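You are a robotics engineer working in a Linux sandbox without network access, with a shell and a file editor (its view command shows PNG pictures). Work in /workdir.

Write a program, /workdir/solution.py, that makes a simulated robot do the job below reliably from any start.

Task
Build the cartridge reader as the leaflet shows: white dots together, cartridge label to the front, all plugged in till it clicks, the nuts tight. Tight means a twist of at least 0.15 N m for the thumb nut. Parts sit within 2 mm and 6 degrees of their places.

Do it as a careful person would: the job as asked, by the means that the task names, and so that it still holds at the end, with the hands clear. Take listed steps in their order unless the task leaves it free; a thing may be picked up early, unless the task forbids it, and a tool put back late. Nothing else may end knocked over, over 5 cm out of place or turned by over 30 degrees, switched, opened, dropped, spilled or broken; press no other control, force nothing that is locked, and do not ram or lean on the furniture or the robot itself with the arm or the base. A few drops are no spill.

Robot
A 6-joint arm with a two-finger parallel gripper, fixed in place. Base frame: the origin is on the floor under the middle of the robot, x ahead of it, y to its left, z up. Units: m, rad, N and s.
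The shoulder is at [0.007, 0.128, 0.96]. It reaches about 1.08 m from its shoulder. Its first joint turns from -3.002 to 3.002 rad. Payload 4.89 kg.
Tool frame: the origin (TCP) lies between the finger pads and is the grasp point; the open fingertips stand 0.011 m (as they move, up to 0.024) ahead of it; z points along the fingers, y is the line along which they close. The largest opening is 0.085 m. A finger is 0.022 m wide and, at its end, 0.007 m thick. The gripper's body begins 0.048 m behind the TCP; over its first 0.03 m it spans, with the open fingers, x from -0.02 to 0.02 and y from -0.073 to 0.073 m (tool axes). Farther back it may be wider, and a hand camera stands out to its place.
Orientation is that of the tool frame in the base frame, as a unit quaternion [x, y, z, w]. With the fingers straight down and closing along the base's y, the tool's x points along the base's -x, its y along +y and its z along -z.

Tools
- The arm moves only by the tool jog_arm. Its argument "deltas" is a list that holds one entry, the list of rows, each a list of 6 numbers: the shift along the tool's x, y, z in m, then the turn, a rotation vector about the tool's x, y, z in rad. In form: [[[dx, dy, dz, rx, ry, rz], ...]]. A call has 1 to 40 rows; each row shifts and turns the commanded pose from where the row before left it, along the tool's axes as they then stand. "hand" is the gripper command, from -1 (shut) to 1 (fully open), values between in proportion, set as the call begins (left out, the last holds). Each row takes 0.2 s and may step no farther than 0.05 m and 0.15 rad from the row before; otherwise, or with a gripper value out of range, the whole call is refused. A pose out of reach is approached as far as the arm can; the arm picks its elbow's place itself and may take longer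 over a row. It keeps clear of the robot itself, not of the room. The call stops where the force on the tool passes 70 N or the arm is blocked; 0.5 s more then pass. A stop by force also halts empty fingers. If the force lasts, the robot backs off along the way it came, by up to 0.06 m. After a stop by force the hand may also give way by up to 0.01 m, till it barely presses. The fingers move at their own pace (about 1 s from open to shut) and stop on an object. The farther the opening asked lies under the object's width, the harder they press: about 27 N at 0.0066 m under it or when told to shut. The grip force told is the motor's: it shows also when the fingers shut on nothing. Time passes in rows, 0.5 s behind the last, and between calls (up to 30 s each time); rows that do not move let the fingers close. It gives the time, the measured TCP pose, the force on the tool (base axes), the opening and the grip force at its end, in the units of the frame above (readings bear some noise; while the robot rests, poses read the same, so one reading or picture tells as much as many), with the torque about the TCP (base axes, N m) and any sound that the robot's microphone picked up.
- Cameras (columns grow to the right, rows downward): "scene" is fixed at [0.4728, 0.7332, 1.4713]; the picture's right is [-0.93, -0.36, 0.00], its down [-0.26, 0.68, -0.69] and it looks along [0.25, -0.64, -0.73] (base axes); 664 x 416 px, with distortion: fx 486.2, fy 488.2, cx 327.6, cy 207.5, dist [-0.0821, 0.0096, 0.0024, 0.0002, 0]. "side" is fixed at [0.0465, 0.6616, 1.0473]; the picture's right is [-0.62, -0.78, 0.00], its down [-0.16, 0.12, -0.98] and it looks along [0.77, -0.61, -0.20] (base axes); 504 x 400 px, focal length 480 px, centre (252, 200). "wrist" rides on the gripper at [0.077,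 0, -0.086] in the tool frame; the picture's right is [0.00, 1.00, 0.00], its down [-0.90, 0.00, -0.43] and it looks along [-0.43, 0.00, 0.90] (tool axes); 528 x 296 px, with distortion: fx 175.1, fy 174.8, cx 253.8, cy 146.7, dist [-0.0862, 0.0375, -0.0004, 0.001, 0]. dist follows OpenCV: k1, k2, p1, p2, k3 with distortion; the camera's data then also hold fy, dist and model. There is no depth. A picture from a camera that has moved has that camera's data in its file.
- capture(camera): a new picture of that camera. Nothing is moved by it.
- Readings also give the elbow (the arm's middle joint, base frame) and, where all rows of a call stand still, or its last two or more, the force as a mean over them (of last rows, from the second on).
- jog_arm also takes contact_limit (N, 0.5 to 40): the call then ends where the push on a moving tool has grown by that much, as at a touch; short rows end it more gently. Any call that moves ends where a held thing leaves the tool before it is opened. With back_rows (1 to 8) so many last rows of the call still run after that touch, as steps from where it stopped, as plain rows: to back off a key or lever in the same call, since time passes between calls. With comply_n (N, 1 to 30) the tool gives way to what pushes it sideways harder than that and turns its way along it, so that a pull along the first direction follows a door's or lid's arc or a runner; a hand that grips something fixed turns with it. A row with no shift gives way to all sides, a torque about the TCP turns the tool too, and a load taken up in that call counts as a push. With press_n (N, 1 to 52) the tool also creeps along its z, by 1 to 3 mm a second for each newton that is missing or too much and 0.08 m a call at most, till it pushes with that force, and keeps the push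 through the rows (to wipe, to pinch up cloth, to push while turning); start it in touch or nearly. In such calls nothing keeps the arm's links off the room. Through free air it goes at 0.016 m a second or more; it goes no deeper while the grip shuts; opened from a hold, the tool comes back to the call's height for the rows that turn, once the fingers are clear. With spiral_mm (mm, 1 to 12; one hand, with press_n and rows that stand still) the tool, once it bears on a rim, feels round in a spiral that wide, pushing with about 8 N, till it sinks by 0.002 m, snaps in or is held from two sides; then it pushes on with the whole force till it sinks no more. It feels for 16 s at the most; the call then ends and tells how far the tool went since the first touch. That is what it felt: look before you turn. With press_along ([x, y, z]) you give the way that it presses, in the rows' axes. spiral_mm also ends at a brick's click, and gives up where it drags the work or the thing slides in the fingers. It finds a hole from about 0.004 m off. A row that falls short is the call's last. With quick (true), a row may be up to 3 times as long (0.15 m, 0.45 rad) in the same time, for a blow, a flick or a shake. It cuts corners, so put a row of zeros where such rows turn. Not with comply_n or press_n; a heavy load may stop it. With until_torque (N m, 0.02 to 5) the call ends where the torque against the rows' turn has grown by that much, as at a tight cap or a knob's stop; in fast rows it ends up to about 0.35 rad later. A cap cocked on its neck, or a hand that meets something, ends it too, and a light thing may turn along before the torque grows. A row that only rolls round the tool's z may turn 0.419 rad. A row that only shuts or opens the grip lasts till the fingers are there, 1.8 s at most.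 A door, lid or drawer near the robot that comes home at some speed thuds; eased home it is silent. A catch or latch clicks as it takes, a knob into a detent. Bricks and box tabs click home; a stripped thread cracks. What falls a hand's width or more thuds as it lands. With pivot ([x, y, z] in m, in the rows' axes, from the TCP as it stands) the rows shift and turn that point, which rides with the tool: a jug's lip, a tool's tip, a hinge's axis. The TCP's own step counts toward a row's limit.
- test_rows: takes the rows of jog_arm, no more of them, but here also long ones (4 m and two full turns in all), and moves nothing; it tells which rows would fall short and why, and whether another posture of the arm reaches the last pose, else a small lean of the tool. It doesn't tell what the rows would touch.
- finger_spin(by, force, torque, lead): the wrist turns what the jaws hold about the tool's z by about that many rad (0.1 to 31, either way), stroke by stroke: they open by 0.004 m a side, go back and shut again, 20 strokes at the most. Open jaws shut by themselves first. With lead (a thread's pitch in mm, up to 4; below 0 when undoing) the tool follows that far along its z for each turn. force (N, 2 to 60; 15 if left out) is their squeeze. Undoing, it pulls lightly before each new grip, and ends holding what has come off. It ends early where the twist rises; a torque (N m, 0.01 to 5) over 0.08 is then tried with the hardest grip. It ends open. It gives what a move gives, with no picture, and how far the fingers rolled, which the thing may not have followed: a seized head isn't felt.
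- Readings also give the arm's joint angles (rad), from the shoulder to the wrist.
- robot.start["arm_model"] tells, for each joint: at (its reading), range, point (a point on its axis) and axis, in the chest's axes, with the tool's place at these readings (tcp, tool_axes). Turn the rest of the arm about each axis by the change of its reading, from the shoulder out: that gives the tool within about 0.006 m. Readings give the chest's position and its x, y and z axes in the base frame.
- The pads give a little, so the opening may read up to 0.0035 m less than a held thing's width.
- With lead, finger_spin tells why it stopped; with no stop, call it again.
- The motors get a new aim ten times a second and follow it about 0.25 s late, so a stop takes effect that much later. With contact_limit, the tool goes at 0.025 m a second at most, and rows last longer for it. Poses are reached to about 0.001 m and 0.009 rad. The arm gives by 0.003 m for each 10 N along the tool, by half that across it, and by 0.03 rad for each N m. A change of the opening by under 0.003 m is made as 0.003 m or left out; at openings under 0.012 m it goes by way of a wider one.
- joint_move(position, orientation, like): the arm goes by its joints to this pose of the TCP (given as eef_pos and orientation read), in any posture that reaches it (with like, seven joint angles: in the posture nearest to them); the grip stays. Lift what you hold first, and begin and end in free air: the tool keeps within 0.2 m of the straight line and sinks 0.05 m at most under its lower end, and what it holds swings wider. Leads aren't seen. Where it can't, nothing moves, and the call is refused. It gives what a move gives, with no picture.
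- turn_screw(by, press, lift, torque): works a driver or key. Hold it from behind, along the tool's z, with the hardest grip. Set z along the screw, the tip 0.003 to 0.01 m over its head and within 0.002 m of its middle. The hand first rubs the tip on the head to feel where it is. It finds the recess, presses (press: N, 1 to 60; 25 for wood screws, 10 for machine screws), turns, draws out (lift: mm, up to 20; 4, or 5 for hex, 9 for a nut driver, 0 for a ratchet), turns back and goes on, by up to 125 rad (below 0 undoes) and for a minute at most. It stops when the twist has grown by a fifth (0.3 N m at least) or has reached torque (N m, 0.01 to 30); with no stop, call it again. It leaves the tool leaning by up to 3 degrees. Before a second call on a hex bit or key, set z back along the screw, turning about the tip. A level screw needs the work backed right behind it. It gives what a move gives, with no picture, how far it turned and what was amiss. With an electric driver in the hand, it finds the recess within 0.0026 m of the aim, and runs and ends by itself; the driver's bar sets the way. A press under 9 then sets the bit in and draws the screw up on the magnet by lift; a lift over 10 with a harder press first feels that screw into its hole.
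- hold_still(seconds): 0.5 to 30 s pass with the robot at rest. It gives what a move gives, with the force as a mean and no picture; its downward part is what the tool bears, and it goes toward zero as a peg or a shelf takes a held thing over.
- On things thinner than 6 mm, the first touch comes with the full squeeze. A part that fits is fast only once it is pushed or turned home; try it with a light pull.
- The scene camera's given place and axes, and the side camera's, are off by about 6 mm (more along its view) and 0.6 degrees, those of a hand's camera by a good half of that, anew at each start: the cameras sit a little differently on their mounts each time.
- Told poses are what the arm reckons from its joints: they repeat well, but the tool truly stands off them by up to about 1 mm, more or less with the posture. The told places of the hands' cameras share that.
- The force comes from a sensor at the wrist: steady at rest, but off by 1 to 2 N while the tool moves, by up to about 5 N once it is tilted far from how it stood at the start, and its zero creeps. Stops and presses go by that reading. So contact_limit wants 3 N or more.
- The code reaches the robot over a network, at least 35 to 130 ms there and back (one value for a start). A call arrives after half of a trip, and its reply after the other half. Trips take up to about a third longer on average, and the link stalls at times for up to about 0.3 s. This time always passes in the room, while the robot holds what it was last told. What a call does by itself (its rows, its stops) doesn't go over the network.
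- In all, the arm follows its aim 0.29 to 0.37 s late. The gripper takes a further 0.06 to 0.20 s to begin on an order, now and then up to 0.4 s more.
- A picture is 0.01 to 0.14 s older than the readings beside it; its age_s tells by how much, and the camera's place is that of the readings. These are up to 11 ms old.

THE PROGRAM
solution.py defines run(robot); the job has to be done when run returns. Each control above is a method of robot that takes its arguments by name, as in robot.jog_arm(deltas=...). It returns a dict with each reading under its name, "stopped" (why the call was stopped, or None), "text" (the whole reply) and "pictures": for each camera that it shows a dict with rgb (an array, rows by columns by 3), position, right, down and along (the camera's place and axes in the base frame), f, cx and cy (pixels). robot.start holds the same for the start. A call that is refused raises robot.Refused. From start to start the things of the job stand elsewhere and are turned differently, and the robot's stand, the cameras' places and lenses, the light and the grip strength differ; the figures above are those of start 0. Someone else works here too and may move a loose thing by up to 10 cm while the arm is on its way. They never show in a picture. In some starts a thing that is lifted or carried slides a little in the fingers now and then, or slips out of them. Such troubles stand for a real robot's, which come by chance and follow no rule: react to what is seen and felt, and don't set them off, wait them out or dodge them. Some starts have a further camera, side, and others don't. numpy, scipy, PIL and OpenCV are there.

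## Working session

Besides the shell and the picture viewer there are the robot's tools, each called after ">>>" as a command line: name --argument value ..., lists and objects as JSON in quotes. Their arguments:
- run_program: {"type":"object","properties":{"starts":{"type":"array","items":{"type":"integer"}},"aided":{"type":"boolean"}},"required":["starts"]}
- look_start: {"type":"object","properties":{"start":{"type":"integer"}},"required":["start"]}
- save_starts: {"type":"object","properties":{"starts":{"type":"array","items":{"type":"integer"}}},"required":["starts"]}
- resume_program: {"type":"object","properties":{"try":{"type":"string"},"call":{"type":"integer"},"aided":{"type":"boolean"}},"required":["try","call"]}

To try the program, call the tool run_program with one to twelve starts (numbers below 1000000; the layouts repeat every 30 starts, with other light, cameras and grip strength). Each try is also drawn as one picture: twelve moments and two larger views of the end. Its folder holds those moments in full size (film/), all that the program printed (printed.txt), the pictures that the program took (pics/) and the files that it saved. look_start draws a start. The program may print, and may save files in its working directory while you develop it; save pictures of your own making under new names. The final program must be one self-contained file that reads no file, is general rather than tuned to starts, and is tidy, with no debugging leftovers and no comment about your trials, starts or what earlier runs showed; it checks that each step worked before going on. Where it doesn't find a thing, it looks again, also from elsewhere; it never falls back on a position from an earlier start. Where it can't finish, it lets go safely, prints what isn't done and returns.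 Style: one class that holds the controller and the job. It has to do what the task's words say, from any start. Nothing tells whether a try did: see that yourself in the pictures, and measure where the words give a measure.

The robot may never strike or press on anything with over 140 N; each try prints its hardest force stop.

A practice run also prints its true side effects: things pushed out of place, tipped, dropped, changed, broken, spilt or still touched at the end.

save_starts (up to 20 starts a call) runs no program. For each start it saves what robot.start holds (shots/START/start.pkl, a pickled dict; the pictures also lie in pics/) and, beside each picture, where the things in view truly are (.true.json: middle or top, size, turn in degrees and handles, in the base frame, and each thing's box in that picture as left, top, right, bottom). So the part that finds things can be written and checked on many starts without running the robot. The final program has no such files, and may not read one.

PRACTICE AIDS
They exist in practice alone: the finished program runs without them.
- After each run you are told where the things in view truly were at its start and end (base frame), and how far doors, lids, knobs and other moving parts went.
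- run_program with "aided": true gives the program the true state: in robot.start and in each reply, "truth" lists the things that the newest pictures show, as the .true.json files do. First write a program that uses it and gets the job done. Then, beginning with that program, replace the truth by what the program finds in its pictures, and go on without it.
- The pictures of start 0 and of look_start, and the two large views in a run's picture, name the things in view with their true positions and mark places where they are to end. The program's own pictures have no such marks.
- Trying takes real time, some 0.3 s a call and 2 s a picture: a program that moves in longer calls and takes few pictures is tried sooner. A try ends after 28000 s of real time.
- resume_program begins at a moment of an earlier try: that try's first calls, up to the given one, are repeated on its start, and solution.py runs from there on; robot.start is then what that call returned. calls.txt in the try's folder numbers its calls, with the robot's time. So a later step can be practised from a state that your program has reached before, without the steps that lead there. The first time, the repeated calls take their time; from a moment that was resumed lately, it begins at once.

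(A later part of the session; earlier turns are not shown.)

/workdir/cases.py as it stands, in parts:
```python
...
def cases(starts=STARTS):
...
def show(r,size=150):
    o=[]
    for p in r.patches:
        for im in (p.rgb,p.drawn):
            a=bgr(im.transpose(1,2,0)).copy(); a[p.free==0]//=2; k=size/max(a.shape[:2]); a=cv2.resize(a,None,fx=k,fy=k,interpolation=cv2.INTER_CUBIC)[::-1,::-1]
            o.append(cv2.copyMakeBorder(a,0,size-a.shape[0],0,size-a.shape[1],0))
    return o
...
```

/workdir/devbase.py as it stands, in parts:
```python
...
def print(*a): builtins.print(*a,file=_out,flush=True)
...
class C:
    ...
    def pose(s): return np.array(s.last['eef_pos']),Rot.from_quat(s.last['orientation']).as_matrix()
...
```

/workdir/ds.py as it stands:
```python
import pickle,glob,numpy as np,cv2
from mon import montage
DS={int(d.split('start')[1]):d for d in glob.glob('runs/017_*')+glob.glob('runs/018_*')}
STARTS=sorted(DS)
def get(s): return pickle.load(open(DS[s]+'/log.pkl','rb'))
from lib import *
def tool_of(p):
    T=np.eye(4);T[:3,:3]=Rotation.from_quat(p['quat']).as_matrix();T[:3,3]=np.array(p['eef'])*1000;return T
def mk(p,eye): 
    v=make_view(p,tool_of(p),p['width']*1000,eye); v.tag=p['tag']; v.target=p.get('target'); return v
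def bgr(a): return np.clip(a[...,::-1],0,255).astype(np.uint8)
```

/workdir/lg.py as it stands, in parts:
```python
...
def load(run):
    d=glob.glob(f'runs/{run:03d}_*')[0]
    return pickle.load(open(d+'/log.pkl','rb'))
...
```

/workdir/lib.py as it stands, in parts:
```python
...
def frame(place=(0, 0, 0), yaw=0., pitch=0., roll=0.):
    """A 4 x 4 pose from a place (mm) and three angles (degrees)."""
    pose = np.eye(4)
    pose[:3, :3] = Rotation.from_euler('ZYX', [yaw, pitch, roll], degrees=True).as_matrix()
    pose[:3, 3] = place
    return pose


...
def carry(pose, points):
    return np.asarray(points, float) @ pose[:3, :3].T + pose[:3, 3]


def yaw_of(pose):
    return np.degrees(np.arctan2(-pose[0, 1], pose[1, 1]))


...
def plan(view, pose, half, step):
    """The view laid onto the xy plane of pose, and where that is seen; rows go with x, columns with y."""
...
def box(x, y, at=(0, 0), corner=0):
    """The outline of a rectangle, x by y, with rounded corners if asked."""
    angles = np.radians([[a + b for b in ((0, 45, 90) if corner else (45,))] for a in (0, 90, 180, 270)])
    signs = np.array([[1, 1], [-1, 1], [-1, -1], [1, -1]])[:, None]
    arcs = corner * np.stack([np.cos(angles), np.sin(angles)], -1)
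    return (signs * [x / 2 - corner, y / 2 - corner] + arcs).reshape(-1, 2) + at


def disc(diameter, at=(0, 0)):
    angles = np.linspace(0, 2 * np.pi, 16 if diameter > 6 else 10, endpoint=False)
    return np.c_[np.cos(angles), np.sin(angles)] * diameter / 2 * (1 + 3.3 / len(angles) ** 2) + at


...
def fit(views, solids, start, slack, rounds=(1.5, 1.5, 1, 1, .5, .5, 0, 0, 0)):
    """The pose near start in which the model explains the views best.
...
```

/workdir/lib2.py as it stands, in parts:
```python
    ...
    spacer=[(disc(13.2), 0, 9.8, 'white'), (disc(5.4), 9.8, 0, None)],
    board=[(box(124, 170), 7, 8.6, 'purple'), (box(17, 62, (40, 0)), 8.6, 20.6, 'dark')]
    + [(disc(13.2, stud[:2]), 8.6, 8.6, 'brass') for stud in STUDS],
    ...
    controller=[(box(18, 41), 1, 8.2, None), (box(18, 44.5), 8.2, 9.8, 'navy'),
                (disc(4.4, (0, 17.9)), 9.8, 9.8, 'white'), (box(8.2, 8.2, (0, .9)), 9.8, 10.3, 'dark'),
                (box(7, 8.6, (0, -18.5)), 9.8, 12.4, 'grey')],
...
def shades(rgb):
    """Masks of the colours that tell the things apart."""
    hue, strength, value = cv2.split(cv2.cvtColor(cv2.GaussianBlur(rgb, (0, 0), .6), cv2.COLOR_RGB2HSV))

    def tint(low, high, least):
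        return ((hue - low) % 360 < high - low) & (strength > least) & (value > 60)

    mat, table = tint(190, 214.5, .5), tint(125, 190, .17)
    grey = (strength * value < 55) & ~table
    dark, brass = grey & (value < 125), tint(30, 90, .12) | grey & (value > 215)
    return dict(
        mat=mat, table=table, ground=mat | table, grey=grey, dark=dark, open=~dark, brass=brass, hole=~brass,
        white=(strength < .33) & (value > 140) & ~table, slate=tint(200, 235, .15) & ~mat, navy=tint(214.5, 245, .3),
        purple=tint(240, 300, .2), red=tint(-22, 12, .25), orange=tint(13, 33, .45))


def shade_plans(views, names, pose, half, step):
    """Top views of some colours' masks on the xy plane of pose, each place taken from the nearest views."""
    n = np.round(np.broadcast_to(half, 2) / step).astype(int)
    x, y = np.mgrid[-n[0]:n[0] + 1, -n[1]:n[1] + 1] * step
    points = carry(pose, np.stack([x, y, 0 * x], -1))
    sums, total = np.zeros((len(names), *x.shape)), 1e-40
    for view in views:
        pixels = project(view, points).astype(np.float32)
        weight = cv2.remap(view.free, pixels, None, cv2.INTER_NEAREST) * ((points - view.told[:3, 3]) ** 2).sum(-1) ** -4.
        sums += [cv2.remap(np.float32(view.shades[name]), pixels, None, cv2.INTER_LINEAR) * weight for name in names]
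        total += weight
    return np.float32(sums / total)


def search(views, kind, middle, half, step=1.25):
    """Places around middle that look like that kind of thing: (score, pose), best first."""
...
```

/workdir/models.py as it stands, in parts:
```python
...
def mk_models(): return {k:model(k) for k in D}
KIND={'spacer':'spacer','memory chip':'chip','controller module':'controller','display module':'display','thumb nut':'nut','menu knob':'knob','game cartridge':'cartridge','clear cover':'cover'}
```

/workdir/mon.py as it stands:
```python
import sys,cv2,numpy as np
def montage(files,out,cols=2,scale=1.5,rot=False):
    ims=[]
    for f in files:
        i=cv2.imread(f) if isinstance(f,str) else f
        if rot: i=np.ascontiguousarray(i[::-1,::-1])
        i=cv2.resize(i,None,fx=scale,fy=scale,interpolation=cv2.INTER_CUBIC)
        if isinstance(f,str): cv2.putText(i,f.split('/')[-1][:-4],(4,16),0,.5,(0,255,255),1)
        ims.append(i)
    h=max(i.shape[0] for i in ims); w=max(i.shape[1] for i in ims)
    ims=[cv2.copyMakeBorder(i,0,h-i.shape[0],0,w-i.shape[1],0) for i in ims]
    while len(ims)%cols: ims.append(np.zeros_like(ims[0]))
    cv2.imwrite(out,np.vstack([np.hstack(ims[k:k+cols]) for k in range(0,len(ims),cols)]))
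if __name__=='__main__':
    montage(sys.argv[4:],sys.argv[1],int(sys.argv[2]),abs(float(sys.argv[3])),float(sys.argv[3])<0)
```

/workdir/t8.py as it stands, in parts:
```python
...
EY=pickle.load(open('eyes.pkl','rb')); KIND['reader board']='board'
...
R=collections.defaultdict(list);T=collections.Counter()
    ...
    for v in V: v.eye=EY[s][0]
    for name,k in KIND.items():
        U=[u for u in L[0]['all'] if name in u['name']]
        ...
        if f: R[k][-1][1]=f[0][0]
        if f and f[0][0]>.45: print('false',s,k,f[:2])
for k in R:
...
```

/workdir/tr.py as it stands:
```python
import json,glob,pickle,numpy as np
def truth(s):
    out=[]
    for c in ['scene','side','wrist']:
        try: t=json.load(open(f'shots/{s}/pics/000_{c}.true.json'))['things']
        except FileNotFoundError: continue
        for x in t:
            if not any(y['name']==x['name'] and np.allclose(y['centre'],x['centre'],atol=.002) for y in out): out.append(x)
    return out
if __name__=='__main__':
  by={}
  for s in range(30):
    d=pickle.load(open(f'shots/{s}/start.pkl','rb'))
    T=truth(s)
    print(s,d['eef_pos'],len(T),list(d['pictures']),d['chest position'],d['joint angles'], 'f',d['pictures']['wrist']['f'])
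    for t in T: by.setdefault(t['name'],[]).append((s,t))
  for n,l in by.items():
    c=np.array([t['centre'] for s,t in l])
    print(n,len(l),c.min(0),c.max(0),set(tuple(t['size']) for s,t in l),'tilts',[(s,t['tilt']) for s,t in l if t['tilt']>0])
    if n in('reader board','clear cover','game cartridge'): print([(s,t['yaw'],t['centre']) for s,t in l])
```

```bash
cd /workdir && export OPENBLAS_NUM_THREADS=1 && python - <<'E'
s=open('lib2.py').read()
old=s[s.index("    mat, table = tint"):s.index("def shade_plans")]
new='''    mat, table = tint(190, 214.5, .5), tint(125, 190, .17)
    grey = (strength * value < 55) & ~table
    return dict(
        mat=mat, table=table, ground=mat | table, grey=grey, dark=grey & (value < 125), dim=value < 145,
        white=(strength < .33) & (value > 140) & ~table, brass=tint(30, 90, .12) | grey & (value > 215),
        clear=tint(125, 220, .1) & (value > 90), slate=tint(200, 235, .15) & ~mat, navy=tint(214.5, 245, .2),
        purple=tint(240, 300, .2), red=tint(-22, 12, .25), orange=tint(13, 33, .45))


'''
s=s.replace(old,new).replace("'hole')","'dim')").replace("10.3, 'dark')","10.3, 'dim')").replace("'open'","'clear'").replace("(box(17, 62, (40, 0)), 8.6, 20.6, 'dark')","(box(17, 62, (40, 0)), 8.6, 20.6, 'grey')")
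open('lib2.py','w').write(s)
s=open('t8.py').read()
s=s.replace("f[0][0]>.45","f[0][0]>.25 and k!='spacer'")
s=s.replace("    for name,k in KIND","""    W=[mk(p,EY[s][0]) for p in L[18:]]
    for v in W: v.rgb=v.rgb*g; v.shades=shades(v.rgb)
    for i in range(0,len(W),3):
        u=W[i].target;k=KIND[u['name']]; P=search(W[i:i+3],k,np.r_[np.array(u['centre'][:2])*1000,744],(70,70))+[(0,0)]*2
        R['close '+k].append([P[0][0],P[1][0],0,0,s])
    for name,k in KIND""")
open('t8.py','w').write(s)
E
python t8.py
```

```text
false 1 chip [(0.3, array([ 160., -142.])), (0.29, array([-51., 132.]))]
false 1 nut [(0.29, array([159., 366.])), (0.27, array([200., 349.]))]
false 1 knob [(0.28, array([ -74., -366.])), (0.25, array([-89., 218.]))]
false 1 cover [(0.93, array([ 42., -18.])), (0.88, array([ 35., -45.]))]
false 2 chip [(0.33, array([-176.,  292.])), (0.29, array([191.,  88.]))]
missed 2 nut 58
false 2 nut [(0.35, array([144., 369.])), (0.26, array([164., 364.]))]
false 2 knob [(0.26, array([-171.,  306.])), (0.24, array([ -11., -354.]))]
false 2 cover [(0.9, array([ 41., -28.])), (0.72, array([ 36., -55.]))]
false 3 chip [(0.32, array([-151.,  262.])), (0.31, array([-150.,  -84.]))]
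false 3 nut [(0.34, array([152., 371.])), (0.28, array([142., 381.]))]
false 3 cover [(0.64, array([ 38., -40.])), (0.48, array([ 38., -11.]))]
false 5 chip [(0.38, array([-152.,  250.])), (0.29, array([-170.,  241.]))]
false 5 nut [(0.36, array([148., 365.])), (0.26, array([169., 359.]))]
false 5 cover [(0.92, array([ 40., -25.])), (0.76, array([ 35., -52.]))]
false 6 chip [(0.34, array([-156.,  221.])), (0.31, array([-132.,  188.]))]
false 6 nut [(0.33, array([152., 366.])), (0.28, array([196., 349.]))]
false 6 cover [(0.93, array([ 39., -19.])), (0.89, array([ 35., -46.]))]
false 7 chip [(0.3, array([ 124., -211.])), (0.28, array([-15., 122.]))]
false 7 nut [(0.37, array([149., 368.])), (0.27, array([164., 364.]))]
false 7 knob [(0.26, array([-156., -366.])), (0.23, array([-178.,  230.]))]
false 7 cover [(0.78, array([ 39., -42.])), (0.6, array([ 38., -15.]))]
false 8 chip [(0.29, array([-29., 304.])), (0.28, array([198.,  79.]))]
false 8 nut [(0.36, array([150., 369.])), (0.27, array([171., 361.]))]
false 8 knob [(0.27, array([-109., -348.])), (0.22, array([-101., -371.]))]
missed 8 cover 151
false 8 cover [(0.92, array([ 40., -25.])), (0.75, array([ 35., -52.]))]
false 9 chip [(0.36, array([-161.,  322.])), (0.28, array([-76., 176.]))]
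false 9 nut [(0.34, array([148., 368.])), (0.25, array([166., 362.]))]
false 9 knob [(0.3, array([-179.,  304.])), (0.24, array([ -81., -340.]))]
false 9 cover [(0.29, array([  81., -170.])), (0.27, array([ 128., -201.]))]
false 14 chip [(0.37, array([-128.,  321.])), (0.29, array([-129.,  165.]))]
false 14 nut [(0.35, array([150., 370.])), (0.28, array([196., 351.]))]
false 14 cover [(0.9, array([ 41., -19.])), (0.86, array([ 35., -46.]))]
false 16 chip [(0.32, array([ 122., -234.])), (0.3, array([-138.,  295.]))]
false 16 nut [(0.37, array([155., 366.])), (0.27, array([170., 361.]))]
false 16 cover [(0.92, array([ 41., -30.])), (0.7, array([ 38., -58.]))]
false 17 chip [(0.37, array([-170.,  256.])), (0.27, array([-164.,  275.]))]
false 17 nut [(0.34, array([150., 369.])), (0.3, array([196., 351.]))]
false 17 cover [(0.94, array([41.,  5.])), (0.92, array([ 39., -22.]))]
false 18 chip [(0.3, array([-158.,  226.])), (0.29, array([ 122., -238.]))]
false 18 nut [(0.38, array([145., 368.])), (0.27, array([169., 358.]))]
false 18 knob [(0.3, array([ -81., -375.])), (0.25, array([-105., -368.]))]
false 18 cover [(0.92, array([ 40., -29.])), (0.72, array([ 36., -56.]))]
false 20 chip [(0.27, array([-101.,  139.])), (0.26, array([-80., 226.]))]
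false 20 nut [(0.34, array([150., 369.])), (0.27, array([179., 359.]))]
false 20 knob [(0.3, array([ -81., -360.])), (0.26, array([ -88., -372.]))]
false 20 cover [(0.9, array([ 41., -31.])), (0.64, array([ 40., -59.]))]
false 23 chip [(0.34, array([ 169., -181.])), (0.32, array([-151.,  229.]))]
false 23 nut [(0.33, array([149., 370.])), (0.27, array([141., 384.]))]
false 23 knob [(0.26, array([-120., -345.])), (0.23, array([-158.,  219.]))]
false 23 cover [(0.91, array([ 40., -29.])), (0.7, array([ 38., -56.]))]
false 26 chip [(0.36, array([-32., 271.])), (0.32, array([ 121., -235.]))]
false 26 nut [(0.35, array([148., 365.])), (0.26, array([166., 361.]))]
false 26 cover [(0.87, array([ 39., -42.])), (0.61, array([ 36., -15.]))]
false 27 chip [(0.33, array([-142.,  275.])), (0.28, array([-149.,  160.]))]
false 27 nut [(0.34, array([155., 369.])), (0.26, array([170., 364.]))]
false 27 knob [(0.28, array([  54., -342.])), (0.25, array([-149.,  251.]))]
false 27 cover [(0.35, array([ 36., -40.])), (0.32, array([-82.,  -1.]))]
base true low [0.87 0.88 0.88 0.88] med 0.90 false [0.43 0.43 0.44] dist 11.0 yaw [0. 0. 0.] 0.10s
close display true low [0.42 0.44 0.47 0.48] med 0.51 false [0. 0. 0.] dist 0.0 yaw [0. 0. 0.] 0.00s
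close controller true low [0.34 0.37 0.38 0.4 ] med 0.45 false [0. 0. 0.] dist 0.0 yaw [0. 0. 0.] 0.00s
close chip true low [0.57 0.6  0.61 0.66] med 0.73 false [0.33 0.33 0.74] dist 0.0 yaw [0. 0. 0.] 0.00s
close spacer true low [0.7  0.71 0.76 0.77] med 0.86 false [0.89 0.9  0.9 ] dist 0.0 yaw [0. 0. 0.] 0.00s
close nut true low [0.75 0.86 0.86 0.87] med 0.88 false [0.89 0.89 0.89] dist 0.0 yaw [0. 0. 0.] 0.00s
close cover true low [0.53 0.54 0.55 0.57] med 0.63 false [0.37 0.37 0.38] dist 0.0 yaw [0. 0. 0.] 0.00s
close cartridge true low [0.45 0.45 0.46 0.46] med 0.50 false [0. 0. 0.] dist 0.0 yaw [0. 0. 0.] 0.00s
close knob true low [0.76 0.77 0.77 0.78] med 0.79 false [0.24 0.24 0.25] dist 0.0 yaw [0. 0. 0.] 0.00s
spacer true low [0.6  0.66 0.68 0.7 ] med 0.84 false [0.6  0.63 0.65] dist 2.9 yaw [0. 0. 0.] 0.13s
chip true low [0.55 0.58 0.58 0.58] med 0.66 false [0.37 0.37 0.38] dist 2.7 yaw [5. 5. 6.] 0.40s
controller true low [0.26 0.27 0.28 0.3 ] med 0.36 false [0.   0.   0.16] dist 1.9 yaw [4. 4. 5.] 0.58s
display true low [0.24 0.39 0.43 0.45] med 0.50 false [0. 0. 0.] dist 2.8 yaw [5. 6. 6.] 0.49s
nut true low [0.44 0.47 0.52 0.53] med 0.72 false [0.37 0.37 0.38] dist 3.2 yaw [0. 0. 0.] 0.14s
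knob true low [0.74 0.76 0.76 0.78] med 0.79 false [0.3 0.3 0.3] dist 4.7 yaw [0. 0. 0.] 0.13s
cartridge true low [0.36 0.38 0.39 0.39] med 0.44 false [0. 0. 0.] dist 2.4 yaw [0. 0. 0.] 0.40s
cover true low [0.38 0.38 0.38 0.4 ] med 0.46 false [0.93 0.93 0.94] dist 4.0 yaw [178. 178. 179.] 0.40s
board true low [0.24 0.27 0.3  0.34] med 0.37 false [0. 0. 0.] dist 7.1 yaw [3. 3. 4.] 0.52s
```

```bash
cd /workdir && export OPENBLAS_NUM_THREADS=1 && cat > t9.py <<'E'
from cases import *
M=mk_models(); np.set_printoptions(linewidth=200,suppress=True,precision=2); ims=[]
stud=[(disc(4.),0,45)]
for c in cases():
    if c.kind=='base':
        r=fit(c.views,M['base'],c.pose,[3,3,3,0,0,2]); P=[]
        for s in STUDS:
            q=fit(c.views,stud,r.pose@frame(s+[0,0,10]),[2,2,0,0,0,0],rounds=(1,1,.5,0,0,0)); P.append(carry(np.linalg.inv(r.pose),q.pose[:3,3])[:2]-s[:2])
            if c.s==1: ims+=show(q)
        P=np.array(P); S=STUDS[:,:2]; yaw=(S[:,0]*P[:,1]-S[:,1]*P[:,0]).sum()/(S**2).sum(); sc=(S*P).sum()/(S**2).sum()
        print(c.s,'shift',P.mean(0),'plate yaw %.2f stud yaw %.2f'%(yaw_of(r.pose),yaw_of(r.pose)+np.degrees(yaw)),'scale %.2f%%'%(100*sc),'res %.2f'%np.sqrt(((P-P.mean(0)-yaw*S[:,::-1]*[-1,1])**2).mean()))
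    if c.kind=='cover':
        def tubes(pose):
            o=[]
            for s in STUDS:
                pl=[plan(v,pose@frame(s+[0,0,23]),8,1.) for v in c.views]; pl=[im[...,0].std() for im,seen in pl if seen.all()]
                o.append(np.median(pl) if pl else np.nan)
            return np.array(o).round()
        print('    cover',tubes(c.pose),tubes(c.pose@frame([80,0,0],180)))
montage(ims,'v/a.png',12,1)
import json,glob
print([ {k:v for k,v in t.items() if k!='box'} for t in get(1)[0]['all'] if t['name'] not in KIND])
E
python t9.py; cat runs/015_start0/out.txt | cut -c1-420 | tail -12
```

```text
1 shift [0.02 0.15] plate yaw -0.05 stud yaw -0.23 scale -0.14% res 0.17
    cover [21. 24. 34. 31.] [28.  1.  2.  2.]
2 shift [-0.18 -0.03] plate yaw 0.30 stud yaw 0.00 scale -0.26% res 0.24
    cover [34. 24. 34. 32.] [ 1. 34.  1.  5.]
3 shift [-0.06 -0.07] plate yaw -0.02 stud yaw -0.25 scale -0.28% res 0.25
    cover [28. 27. 31. 29.] [ 2. nan 47.  4.]
5 shift [ 0.11 -0.37] plate yaw 0.15 stud yaw -0.11 scale 0.40% res 0.31
    cover [37. 27. 34. 32.] [ 2. 36.  1. 86.]
6 shift [ 0.1 -0.3] plate yaw -0.19 stud yaw -0.53 scale -0.42% res 0.34
    cover [38. 38. 33. 20.] [31. 20.  1. 26.]
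7 shift [ 0.04 -0.2 ] plate yaw 0.87 stud yaw 0.62 scale -0.11% res 0.15
    cover [21. 30. 16. 24.] [ 7. nan  9.  2.]
8 shift [ 0.04 -0.14] plate yaw 0.32 stud yaw 0.11 scale 0.17% res 0.21
    cover [46. 46. 26. 33.] [ 2.  4. 32.  8.]
9 shift [ 0.21 -0.12] plate yaw 0.30 stud yaw 0.08 scale 0.14% res 0.17
    cover [32. 26. 19. 27.] [ 1. 13. 23.  2.]
14 shift [0.19 0.07] plate yaw 0.06 stud yaw -0.15 scale 0.20% res 0.18
    cover [31. 30. 33. 34.] [ 5. nan 66.  2.]
16 shift [ 0.04 -0.38] plate yaw 0.01 stud yaw -0.28 scale -0.14% res 0.28
    cover [26. 26. 30. 30.] [ 2.  1. 54.  2.]
17 shift [0.09 0.06] plate yaw 0.16 stud yaw -0.01 scale 0.13% res 0.17
    cover [28. 33. 33. 36.] [39.  2.  2. 38.]
18 shift [ 0.13 -0.98] plate yaw 0.93 stud yaw 0.54 scale 0.41% res 0.28
    cover [28. 32. 32. 36.] [ 2. nan 54.  5.]
20 shift [0.05 0.16] plate yaw -0.35 stud yaw -0.54 scale 0.14% res 0.16
    cover [29. 28. 32. 36.] [ 2.  2. 47. 16.]
23 shift [ 0.13 -0.23] plate yaw 0.17 stud yaw -0.02 scale 0.09% res 0.14
    cover [22. 20. 34. 29.] [23.  9.  1.  2.]
26 shift [ 0.21 -0.48] plate yaw 0.12 stud yaw -0.19 scale -0.08% res 0.24
    cover [32. 31. 37. 34.] [ 2. nan 57. 24.]
27 shift [-0.16  0.23] plate yaw -0.03 stud yaw -0.13 scale -0.26% res 0.21
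    cover [32. 31. 36. 34.] [ 2.  3. 57.  6.]
[{'name': 'reader board', 'centre': [0.8, 0.251, 0.771], 'size': [0.17, 0.124, 0.04], 'yaw': -90.0, 'tilt': 0, 'foot_top_z': [0.751, 0.79]}]
hand 0.0300 t 376.0 [825.6 135.7 815.7] [0.708, 0.706, -0.001, 0.001] F [0.4, 0.1, 0.5] T [-0.03, 0.07, -0.02] w 0.0305 0.0 []
hand 0.0000 t 385.9 [745.1 -11.1 770.5] [0.708, 0.706, 0.0, 0.001] F [0.4, 0.6, 1.6] T [-0.09, 0.03, -0.03] w 0.0195 27.0 []
lift t 388.5 [744.9 -10.9 880.4] [0.708, 0.706, 0.0, 0.001] F [0.0, -0.3, 0.3] T [0.03, 0.02, -0.04] w 0.0195 26.4 []
[732.8  61.2 833. ] t 392.1 [733.   61.1 832.9] [0.002, 1.0, -0.002, 0.001] F [0.5, -0.3, 0.9] T [0.01, 0.07, -0.02] w 0.0195 27.2 []
[732.8  61.2 810. ] t 394.2 [733.   61.4 821.4] [0.002, 1.0, -0.001, 0.0] F [0.8, 0.1, 1.4] T [0.02, 0.14, -0.01] w 0.0195 26.9 ['stopped in row 8: the force ']
press t 399.1 [732.9  61.4 821.3] [0.001, 1.0, -0.001, 0.004] F [0.8, 0.3, 1.0] T [0.01, 0.08, -0.03] w 0.0195 26.9 ['the tool went since the first touch: [-0.0001, 0.0, -0.0001]', 'stopped in row 5: it sank and bears again, or is held from two sides; the commanded pose is now the measured one']
spin t 461.7 [733.6  61.9 819.5] [0.985, 0.17, 0.0, 0.008] F [0.5, -0.1, 0.3] T [0.0, 0.08, -0.05] w 0.0295 0.1 ['fingers rolled: 18.5', 'strokes: 7']
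[{'name': 'thumb nut', 'centre': [0.733, 0.061, 0.799], 'size': [0.021, 0.021, 0.012], 'yaw': 42.0, 'tilt': 0, 'foot_top_z': [0.793, 0.805]}]
spin t 522.2 [733.   61.4 818.3] [0.985, 0.174, -0.005, 0.002] F [-0.2, 0.3, 0.5] T [-0.06, 0.0, -0.06] w 0.0295 0.0 ['fingers rolled: 15.708', 'strokes: 6']
[{'name': 'thumb nut', 'centre': [0.733, 0.061, 0.797], 'size': [0.021, 0.021, 0.012], 'yaw': -137.0, 'tilt': 0, 'foot_top_z': [0.791, 0.803]}]
spin t 555.4 [733.4  61.4 818.2] [0.247, 0.969, -0.005, -0.002] F [0.6, 0.2, 0.8] T [-0.02, 0.09, -0.04] w 0.0295 0.0 ['fingers rolled: 3.543', 'strokes: 4', 'stopped: the twist at the wrist rose to the torque asked for']
[{'name': 'thumb nut', 'centre': [0.733, 0.061, 0.796], 'size': [0.021, 0.021, 0.012], 'yaw': -7.0, 'tilt': 0, 'foot_top_z': [0.79, 0.802]}]
```

```bash
cd /workdir && export OPENBLAS_NUM_THREADS=1 && ls shots/17 shots/17/pics; python - <<'E'
import cv2,glob
from mon import montage
ims=[cv2.imread(f) for s in (17,1,8) for f in sorted(glob.glob(f'shots/{s}/pics/*.png')) if 'wrist' not in f]
ims=[cv2.resize(i,(664,416)) for i in ims]
montage(ims,'v/a.png',2,1)
from tr import truth
import numpy as np
for s in range(30):
    T=truth(s); T=T if isinstance(T,list) else list(T.values())
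    r=sorted((round(float(np.hypot(t['centre'][0]-.06,t['centre'][1])),3),t['name']) for t in T if 'board' not in t['name'] and 'cover' not in t['name'])
    print(s,r[-1],end='; ')
E
```

```text
shots/17:
pics
start.pkl

shots/17/pics:
000_scene.json
000_scene.png
000_scene.true.json
000_side.json
000_side.png
000_side.true.json
000_wrist.json
000_wrist.png
000_wrist.true.json
0 (0.776, 'display module'); 1 (0.679, 'menu knob'); 2 (0.705, 'menu knob'); 3 (0.61, 'controller module'); 4 (0.767, 'spacer'); 5 (0.776, 'controller module'); 6 (0.775, 'spacer'); 7 (0.679, 'controller module'); 8 (0.813, 'display module'); 9 (0.765, 'memory chip'); 10 (0.709, 'menu knob'); 11 (0.73, 'controller module'); 12 (0.675, 'menu knob'); 13 (0.724, 'controller module'); 14 (0.665, 'game cartridge'); 15 (0.654, 'controller module'); 16 (0.719, 'controller module'); 17 (0.81, 'controller module'); 18 (0.756, 'memory chip'); 19 (0.611, 'spacer'); 20 (0.679, 'display module'); 21 (0.729, 'game cartridge'); 22 (0.683, 'game cartridge'); 23 (0.722, 'controller module'); 24 (0.706, 'menu knob'); 25 (0.574, 'controller module'); 26 (0.773, 'display module'); 27 (0.716, 'menu knob'); 28 (0.827, 'controller module'); 29 (0.716, 'menu knob'); 
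```

View /workdir/v/a.png

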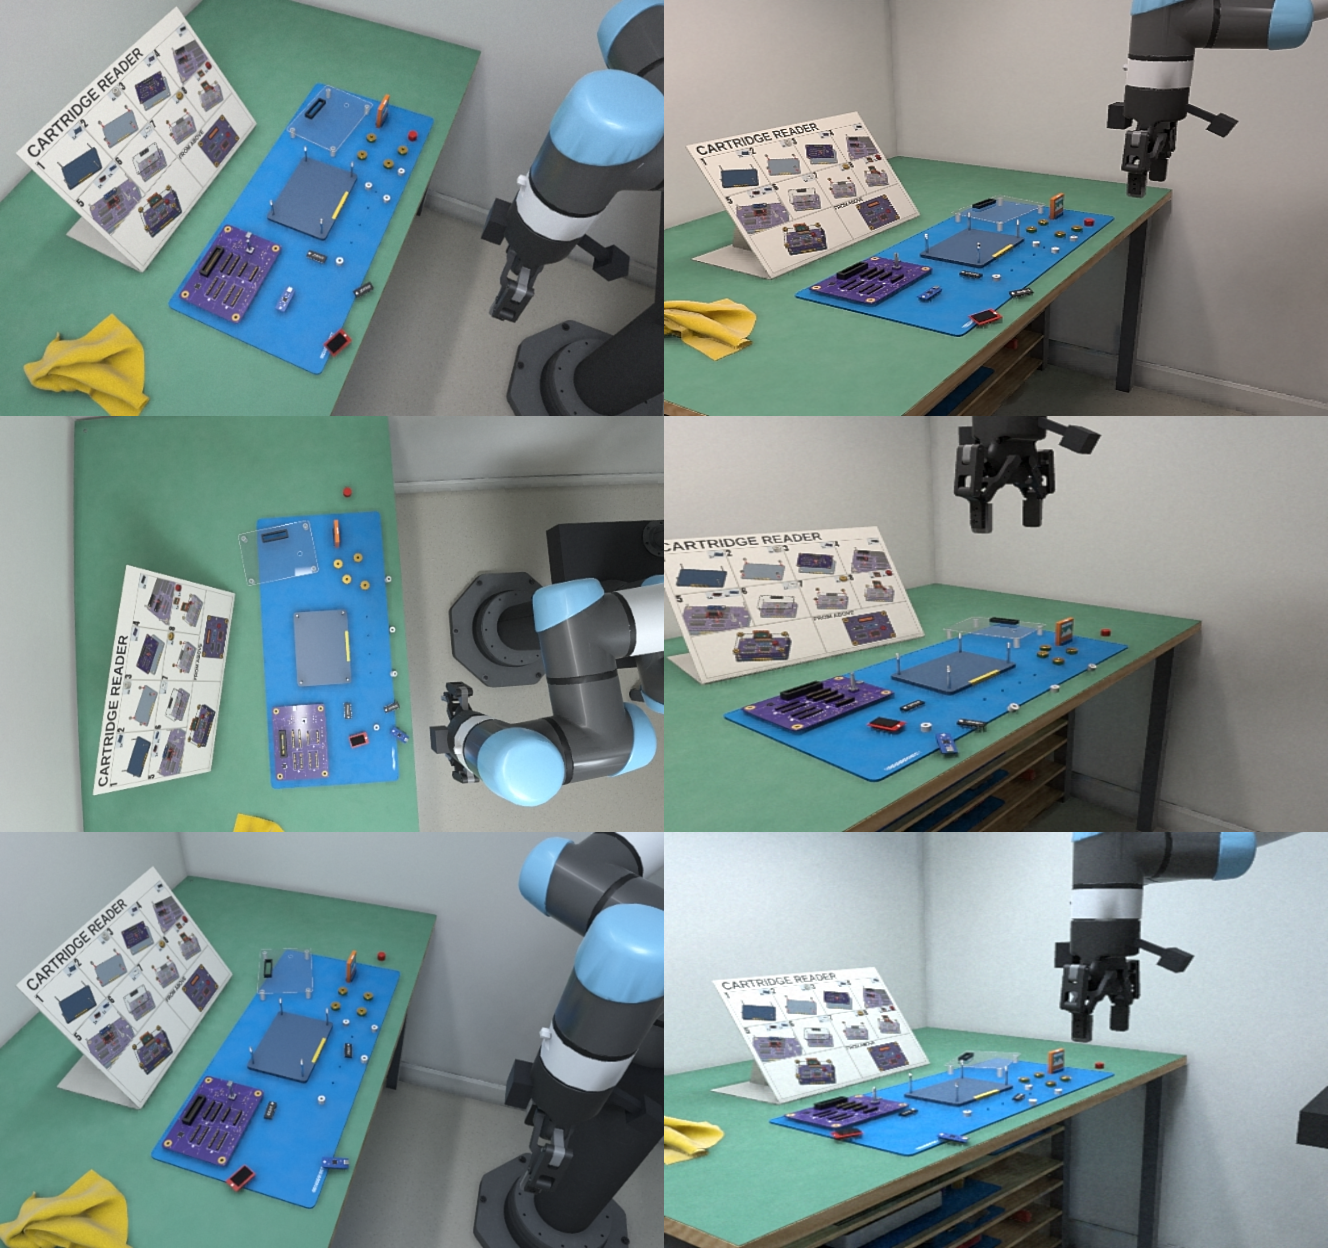

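```bash
cd /workdir && export OPENBLAS_NUM_THREADS=1 && python - <<'E'
import pickle,numpy as np
for s in (0,1,5,17,25):
    d=pickle.load(open(f'shots/{s}/start.pkl','rb'))
    print(s,d['chest position'],d['eef_pos'],d['joint angles'],str(d['arm_model'])[:330])
print(d.keys())
from cases import *
from lib2 import *
import models
for c in cases(STARTS[:8]):
    if c.kind=='base':
        r=fit(c.views,models.mk_models()['base'],c.pose,[3,3,3,0,0,2]); V=[mk(p,EY[c.s][0]) for p in get(c.s)[1:7]]
        for v in V: v.shades=shades(v.rgb)
        m=shade_plans(V,['table'],r.pose,(180,360),1.)[0]
        a=np.median(m[:,280:440],1); b=np.median(m[60:180],0)
        xs=np.where(a<.5)[0]-180; ys=np.where(b<.5)[0]-360
        print(c.s,xs.min(),xs.max(),ys.min(),ys.max())
E
grep -h -i "heard" runs/01[0-6]_start0/out.txt | cut -c150-420 | head; grep -h "left the tool" runs/01*/out.txt | cut -c100-500|head -3; sed -n 1,400p runs/013_start0/out.txt | cut -c1-260 | tail -40
```

```text
0 [0.0001, -0.0001, 0.96] [0.4036, 0.2868, 1.0424] [0.391, -0.124, 0.0, 1.946, 1.822, 1.569, 0.389] {'at': [0.3906, -0.12374, 0.0, 1.94604, 1.8216, 1.56975, 0.38991], 'range': [[-2.96706, 2.96706], [-1.65806, 1.95477], [0.0, 0.0], [0.03491, 2.86234], [-1.15192, 4.76475], [-2.96706, 2.96706], [-3.05433, 3.05433]], 'point': [[0.06, 0.0, 0.0], [0.0075, 0.1276, 0.0], [0.0075, 0.1276, 0.0], [0.0088, -0.0135, 0.4217], [0.3599, 0.131
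1 [-0.0001, -0.0, 0.96] [0.5302, 0.1817, 1.0721] [0.099, 0.002, 0.0, 1.751, 1.752, 1.571, 0.099] {'at': [0.09966, 0.00105, 0.0, 1.75091, 1.75179, 1.57062, 0.09948], 'range': [[-2.96706, 2.96706], [-1.65806, 1.95477], [0.0, 0.0], [0.03491, 2.86234], [-1.15192, 4.76475], [-2.96706, 2.96706], [-3.05433, 3.05433]], 'point': [[0.06, 0.0, 0.0], [0.0463, 0.1373, 0.0], [0.0463, 0.1373, 0.0], [0.0598, 0.007, 0.425], [0.4434, 0.0454,
5 [-0.0002, -0.0, 0.9598] [0.5828, 0.0935, 0.9827] [-0.079, 0.129, 0.0, 1.852, 1.979, 1.571, -0.077] {'at': [-0.07819, 0.12968, 0.0, 1.85162, 1.9799, 1.57149, -0.07767], 'range': [[-2.96706, 2.96706], [-1.65806, 1.95477], [0.0, 0.0], [0.03491, 2.86234], [-1.15192, 4.76475], [-2.96706, 2.96706], [-3.05433, 3.05433]], 'point': [[0.06, 0.0, 0.0], [0.0708, 0.1376, 0.0], [0.0708, 0.1376, 0.0], [0.1153, 0.0027, 0.4214], [0.4737, -0.0
17 [0.0001, -0.0002, 0.9602] [0.4759, 0.3282, 1.0172] [0.412, 0.096, 0.0, 1.796, 1.892, 1.571, 0.412] {'at': [0.41225, 0.09599, 0.0, 1.79594, 1.89124, 1.57045, 0.4119], 'range': [[-2.96706, 2.96706], [-1.65806, 1.95477], [0.0, 0.0], [0.03491, 2.86234], [-1.15192, 4.76475], [-2.96706, 2.96706], [-3.05433, 3.05433]], 'point': [[0.06, 0.0, 0.0], [0.0047, 0.1264, 0.0], [0.0047, 0.1264, 0.0], [0.0945, 0.0227, 0.423], [0.4353, 0.1717,
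25 [0.0, -0.0001, 0.96] [0.4869, 0.2528, 0.9935] [0.26, 0.035, 0.0, 1.925, 1.962, 1.571, 0.262] {'at': [0.26093, 0.03543, 0.0, 1.92562, 1.96105, 1.57062, 0.2611], 'range': [[-2.96706, 2.96706], [-1.65806, 1.95477], [0.0, 0.0], [0.03491, 2.86234], [-1.15192, 4.76475], [-2.96706, 2.96706], [-3.05433, 3.05433]], 'point': [[0.06, 0.0, 0.0], [0.0244, 0.1333, 0.0], [0.0244, 0.1333, 0.0], [0.0727, 0.0106, 0.4247], [0.423, 0.1042,
dict_keys(['stopped', 'text', 'time', 'eef_pos', 'orientation', 'ft_force', 'wrist_torque', 'width', 'grip_force', 'joint angles', 'elbow', 'chest position', 'chest axes', 'pictures', 'arm_model'])
1 -160 140 -320 321
2 -162 141 -321 321
3 -161 141 -321 320
5 -160 140 -321 320
6 -160 140 -320 319
7 -161 141 -321 321
8 -161 141 -321 321
9 -161 141 -321 320





0.05, 0.09, -0.01] w 0.0 21.8 ['stopped in row 3: the held thing left the tool; the commanded pose is now the measured one']
[755.2 127.2 804. ] t 210.2 [754.8 127.3 803.6] [-0.706, 0.708, -0.002, -0.001] F [-0.3, -0.5, 0.6] T [0.04, -0.02, 0.0] w 0.0267 27.3 []
(1, 1) t 220.3 [754.5 127.1 798.9] [-0.705, 0.709, -0.008, 0.0] F [0.9, -1.1, 0.7] T [0.0, 0.05, 0.02] w 0.0267 26.6 ['the tool went since the first touch: [-0.0007, -0.0001, -0.0018]', 'stopped in row 5: it sank and bears again, or is held from two sides; the
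[754.2 126.2 804. ] t 223.1 [753.5 126.3 803.7] [0.708, -0.706, -0.001, -0.001] F [0.4, -0.1, 0.6] T [0.0, 0.04, -0.01] w 0.0267 27.1 []
(0, 0) t 232.2 [755.4 127.3 798.8] [0.707, -0.707, 0.002, 0.006] F [-0.5, -0.8, 2.1] T [-0.01, 0.06, -0.02] w 0.0267 26.1 ['the tool went since the first touch: [0.0009, 0.0011, -0.0018]', 'stopped in row 5: it sank and bears again, or is held from two sides; 
[756.2 128.2 804. ] t 235.1 [756.2 128.  804.1] [0.707, -0.707, -0.001, -0.001] F [0.2, 0.3, 0.6] T [-0.04, 0.02, -0.02] w 0.0267 27.1 []
(2, 2) t 243.1 [754.5 124.5 801. ] [-0.705, 0.71, 0.0, 0.007] F [0.2, 0.2, 2.5] T [-0.01, 0.04, -0.03] w 0.0267 26.7 ['the tool went since the first touch: [-0.0014, -0.003, -0.0001]', 'stopped in row 5: it sank and bears again, or is held from two sides; the 
[755.2 125.2 804. ] t 245.9 [755.3 125.1 804. ] [0.708, -0.706, -0.001, 0.002] F [0.6, -0.2, 0.7] T [0.0, 0.11, -0.01] w 0.0267 26.6 []
(1, -1) t 253.3 [754.1 126.5 799.2] [-0.706, 0.708, -0.006, 0.006] F [1.3, -0.5, 1.2] T [0.03, 0.15, -0.01] w 0.0267 26.5 ['the tool went since the first touch: [-0.0014, 0.0014, -0.0015]', 'stopped in row 5: it sank and bears again, or is held from two sides;
[755.2 129.2 804. ] t 256.1 [755.3 129.3 804.4] [-0.706, 0.708, 0.002, 0.001] F [0.5, 0.0, 0.9] T [-0.02, 0.07, -0.02] w 0.0267 26.8 []
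(1, 3) t 263.5 [753.9 125.9 801.1] [0.707, -0.707, 0.006, -0.007] F [1.0, 0.2, 2.0] T [-0.02, 0.04, -0.03] w 0.0267 26.6 ['the tool went since the first touch: [-0.0014, -0.0031, -0.0003]', 'stopped in row 5: it sank and bears again, or is held from two sides;
[755.2 127.2 804. ] t 266.3 [754.8 127.2 804.1] [-0.707, 0.707, -0.002, -0.001] F [-0.2, -0.8, 0.6] T [0.08, -0.04, -0.03] w 0.0267 26.9 []
(1, 1) t 273.7 [755.1 124.9 799.8] [0.709, -0.705, -0.003, -0.005] F [0.4, 0.7, 1.4] T [0.01, 0.0, -0.07] w 0.0267 27.0 ['the tool went since the first touch: [0.0001, -0.0024, -0.0015]', 'stopped in row 5: it sank and bears again, or is held from two sides; t
[755.1 124.9 790. ] t 278.0 [755.  124.9 801.2] [-0.707, 0.708, 0.0, -0.001] F [0.3, 0.7, 2.2] T [-0.13, 0.01, -0.03] w 0.0267 27.1 ['stopped in row 5: the force ']
press t 279.7 [755.  124.9 801. ] [-0.707, 0.708, -0.001, 0.0] F [-0.4, 0.4, 4.9] T [-0.11, 0.05, -0.03] w 0.0267 26.6 []
press t 281.3 [755.1 124.8 800.1] [-0.707, 0.708, -0.001, 0.0] F [-1.4, 0.9, 9.5] T [-0.15, 0.11, -0.02] w 0.0267 26.6 []
press t 283.0 [755.4 125.2 798.5] [-0.707, 0.708, -0.001, 0.0] F [-2.4, -0.3, 13.5] T [0.03, 0.13, -0.02] w 0.0267 26.9 []
press t 284.6 [755.5 125.4 795.7] [0.707, -0.707, 0.001, 0.0] F [-3.5, 0.1, 17.7] T [-0.11, 0.16, 0.03] w 0.0267 26.9 ['heard: snap']
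press t 286.3 [755.6 125.4 795.2] [0.707, -0.707, 0.001, -0.001] F [-4.9, 1.0, 31.2] T [-0.03, 0.23, 0.02] w 0.0267 27.0 []
hand 0.0330 t 288.2 [755.5 125.4 795.5] [0.707, -0.707, 0.001, 0.0] F [0.5, -0.3, 0.5] T [0.0, 0.06, -0.01] w 0.0328 0.1 []
```

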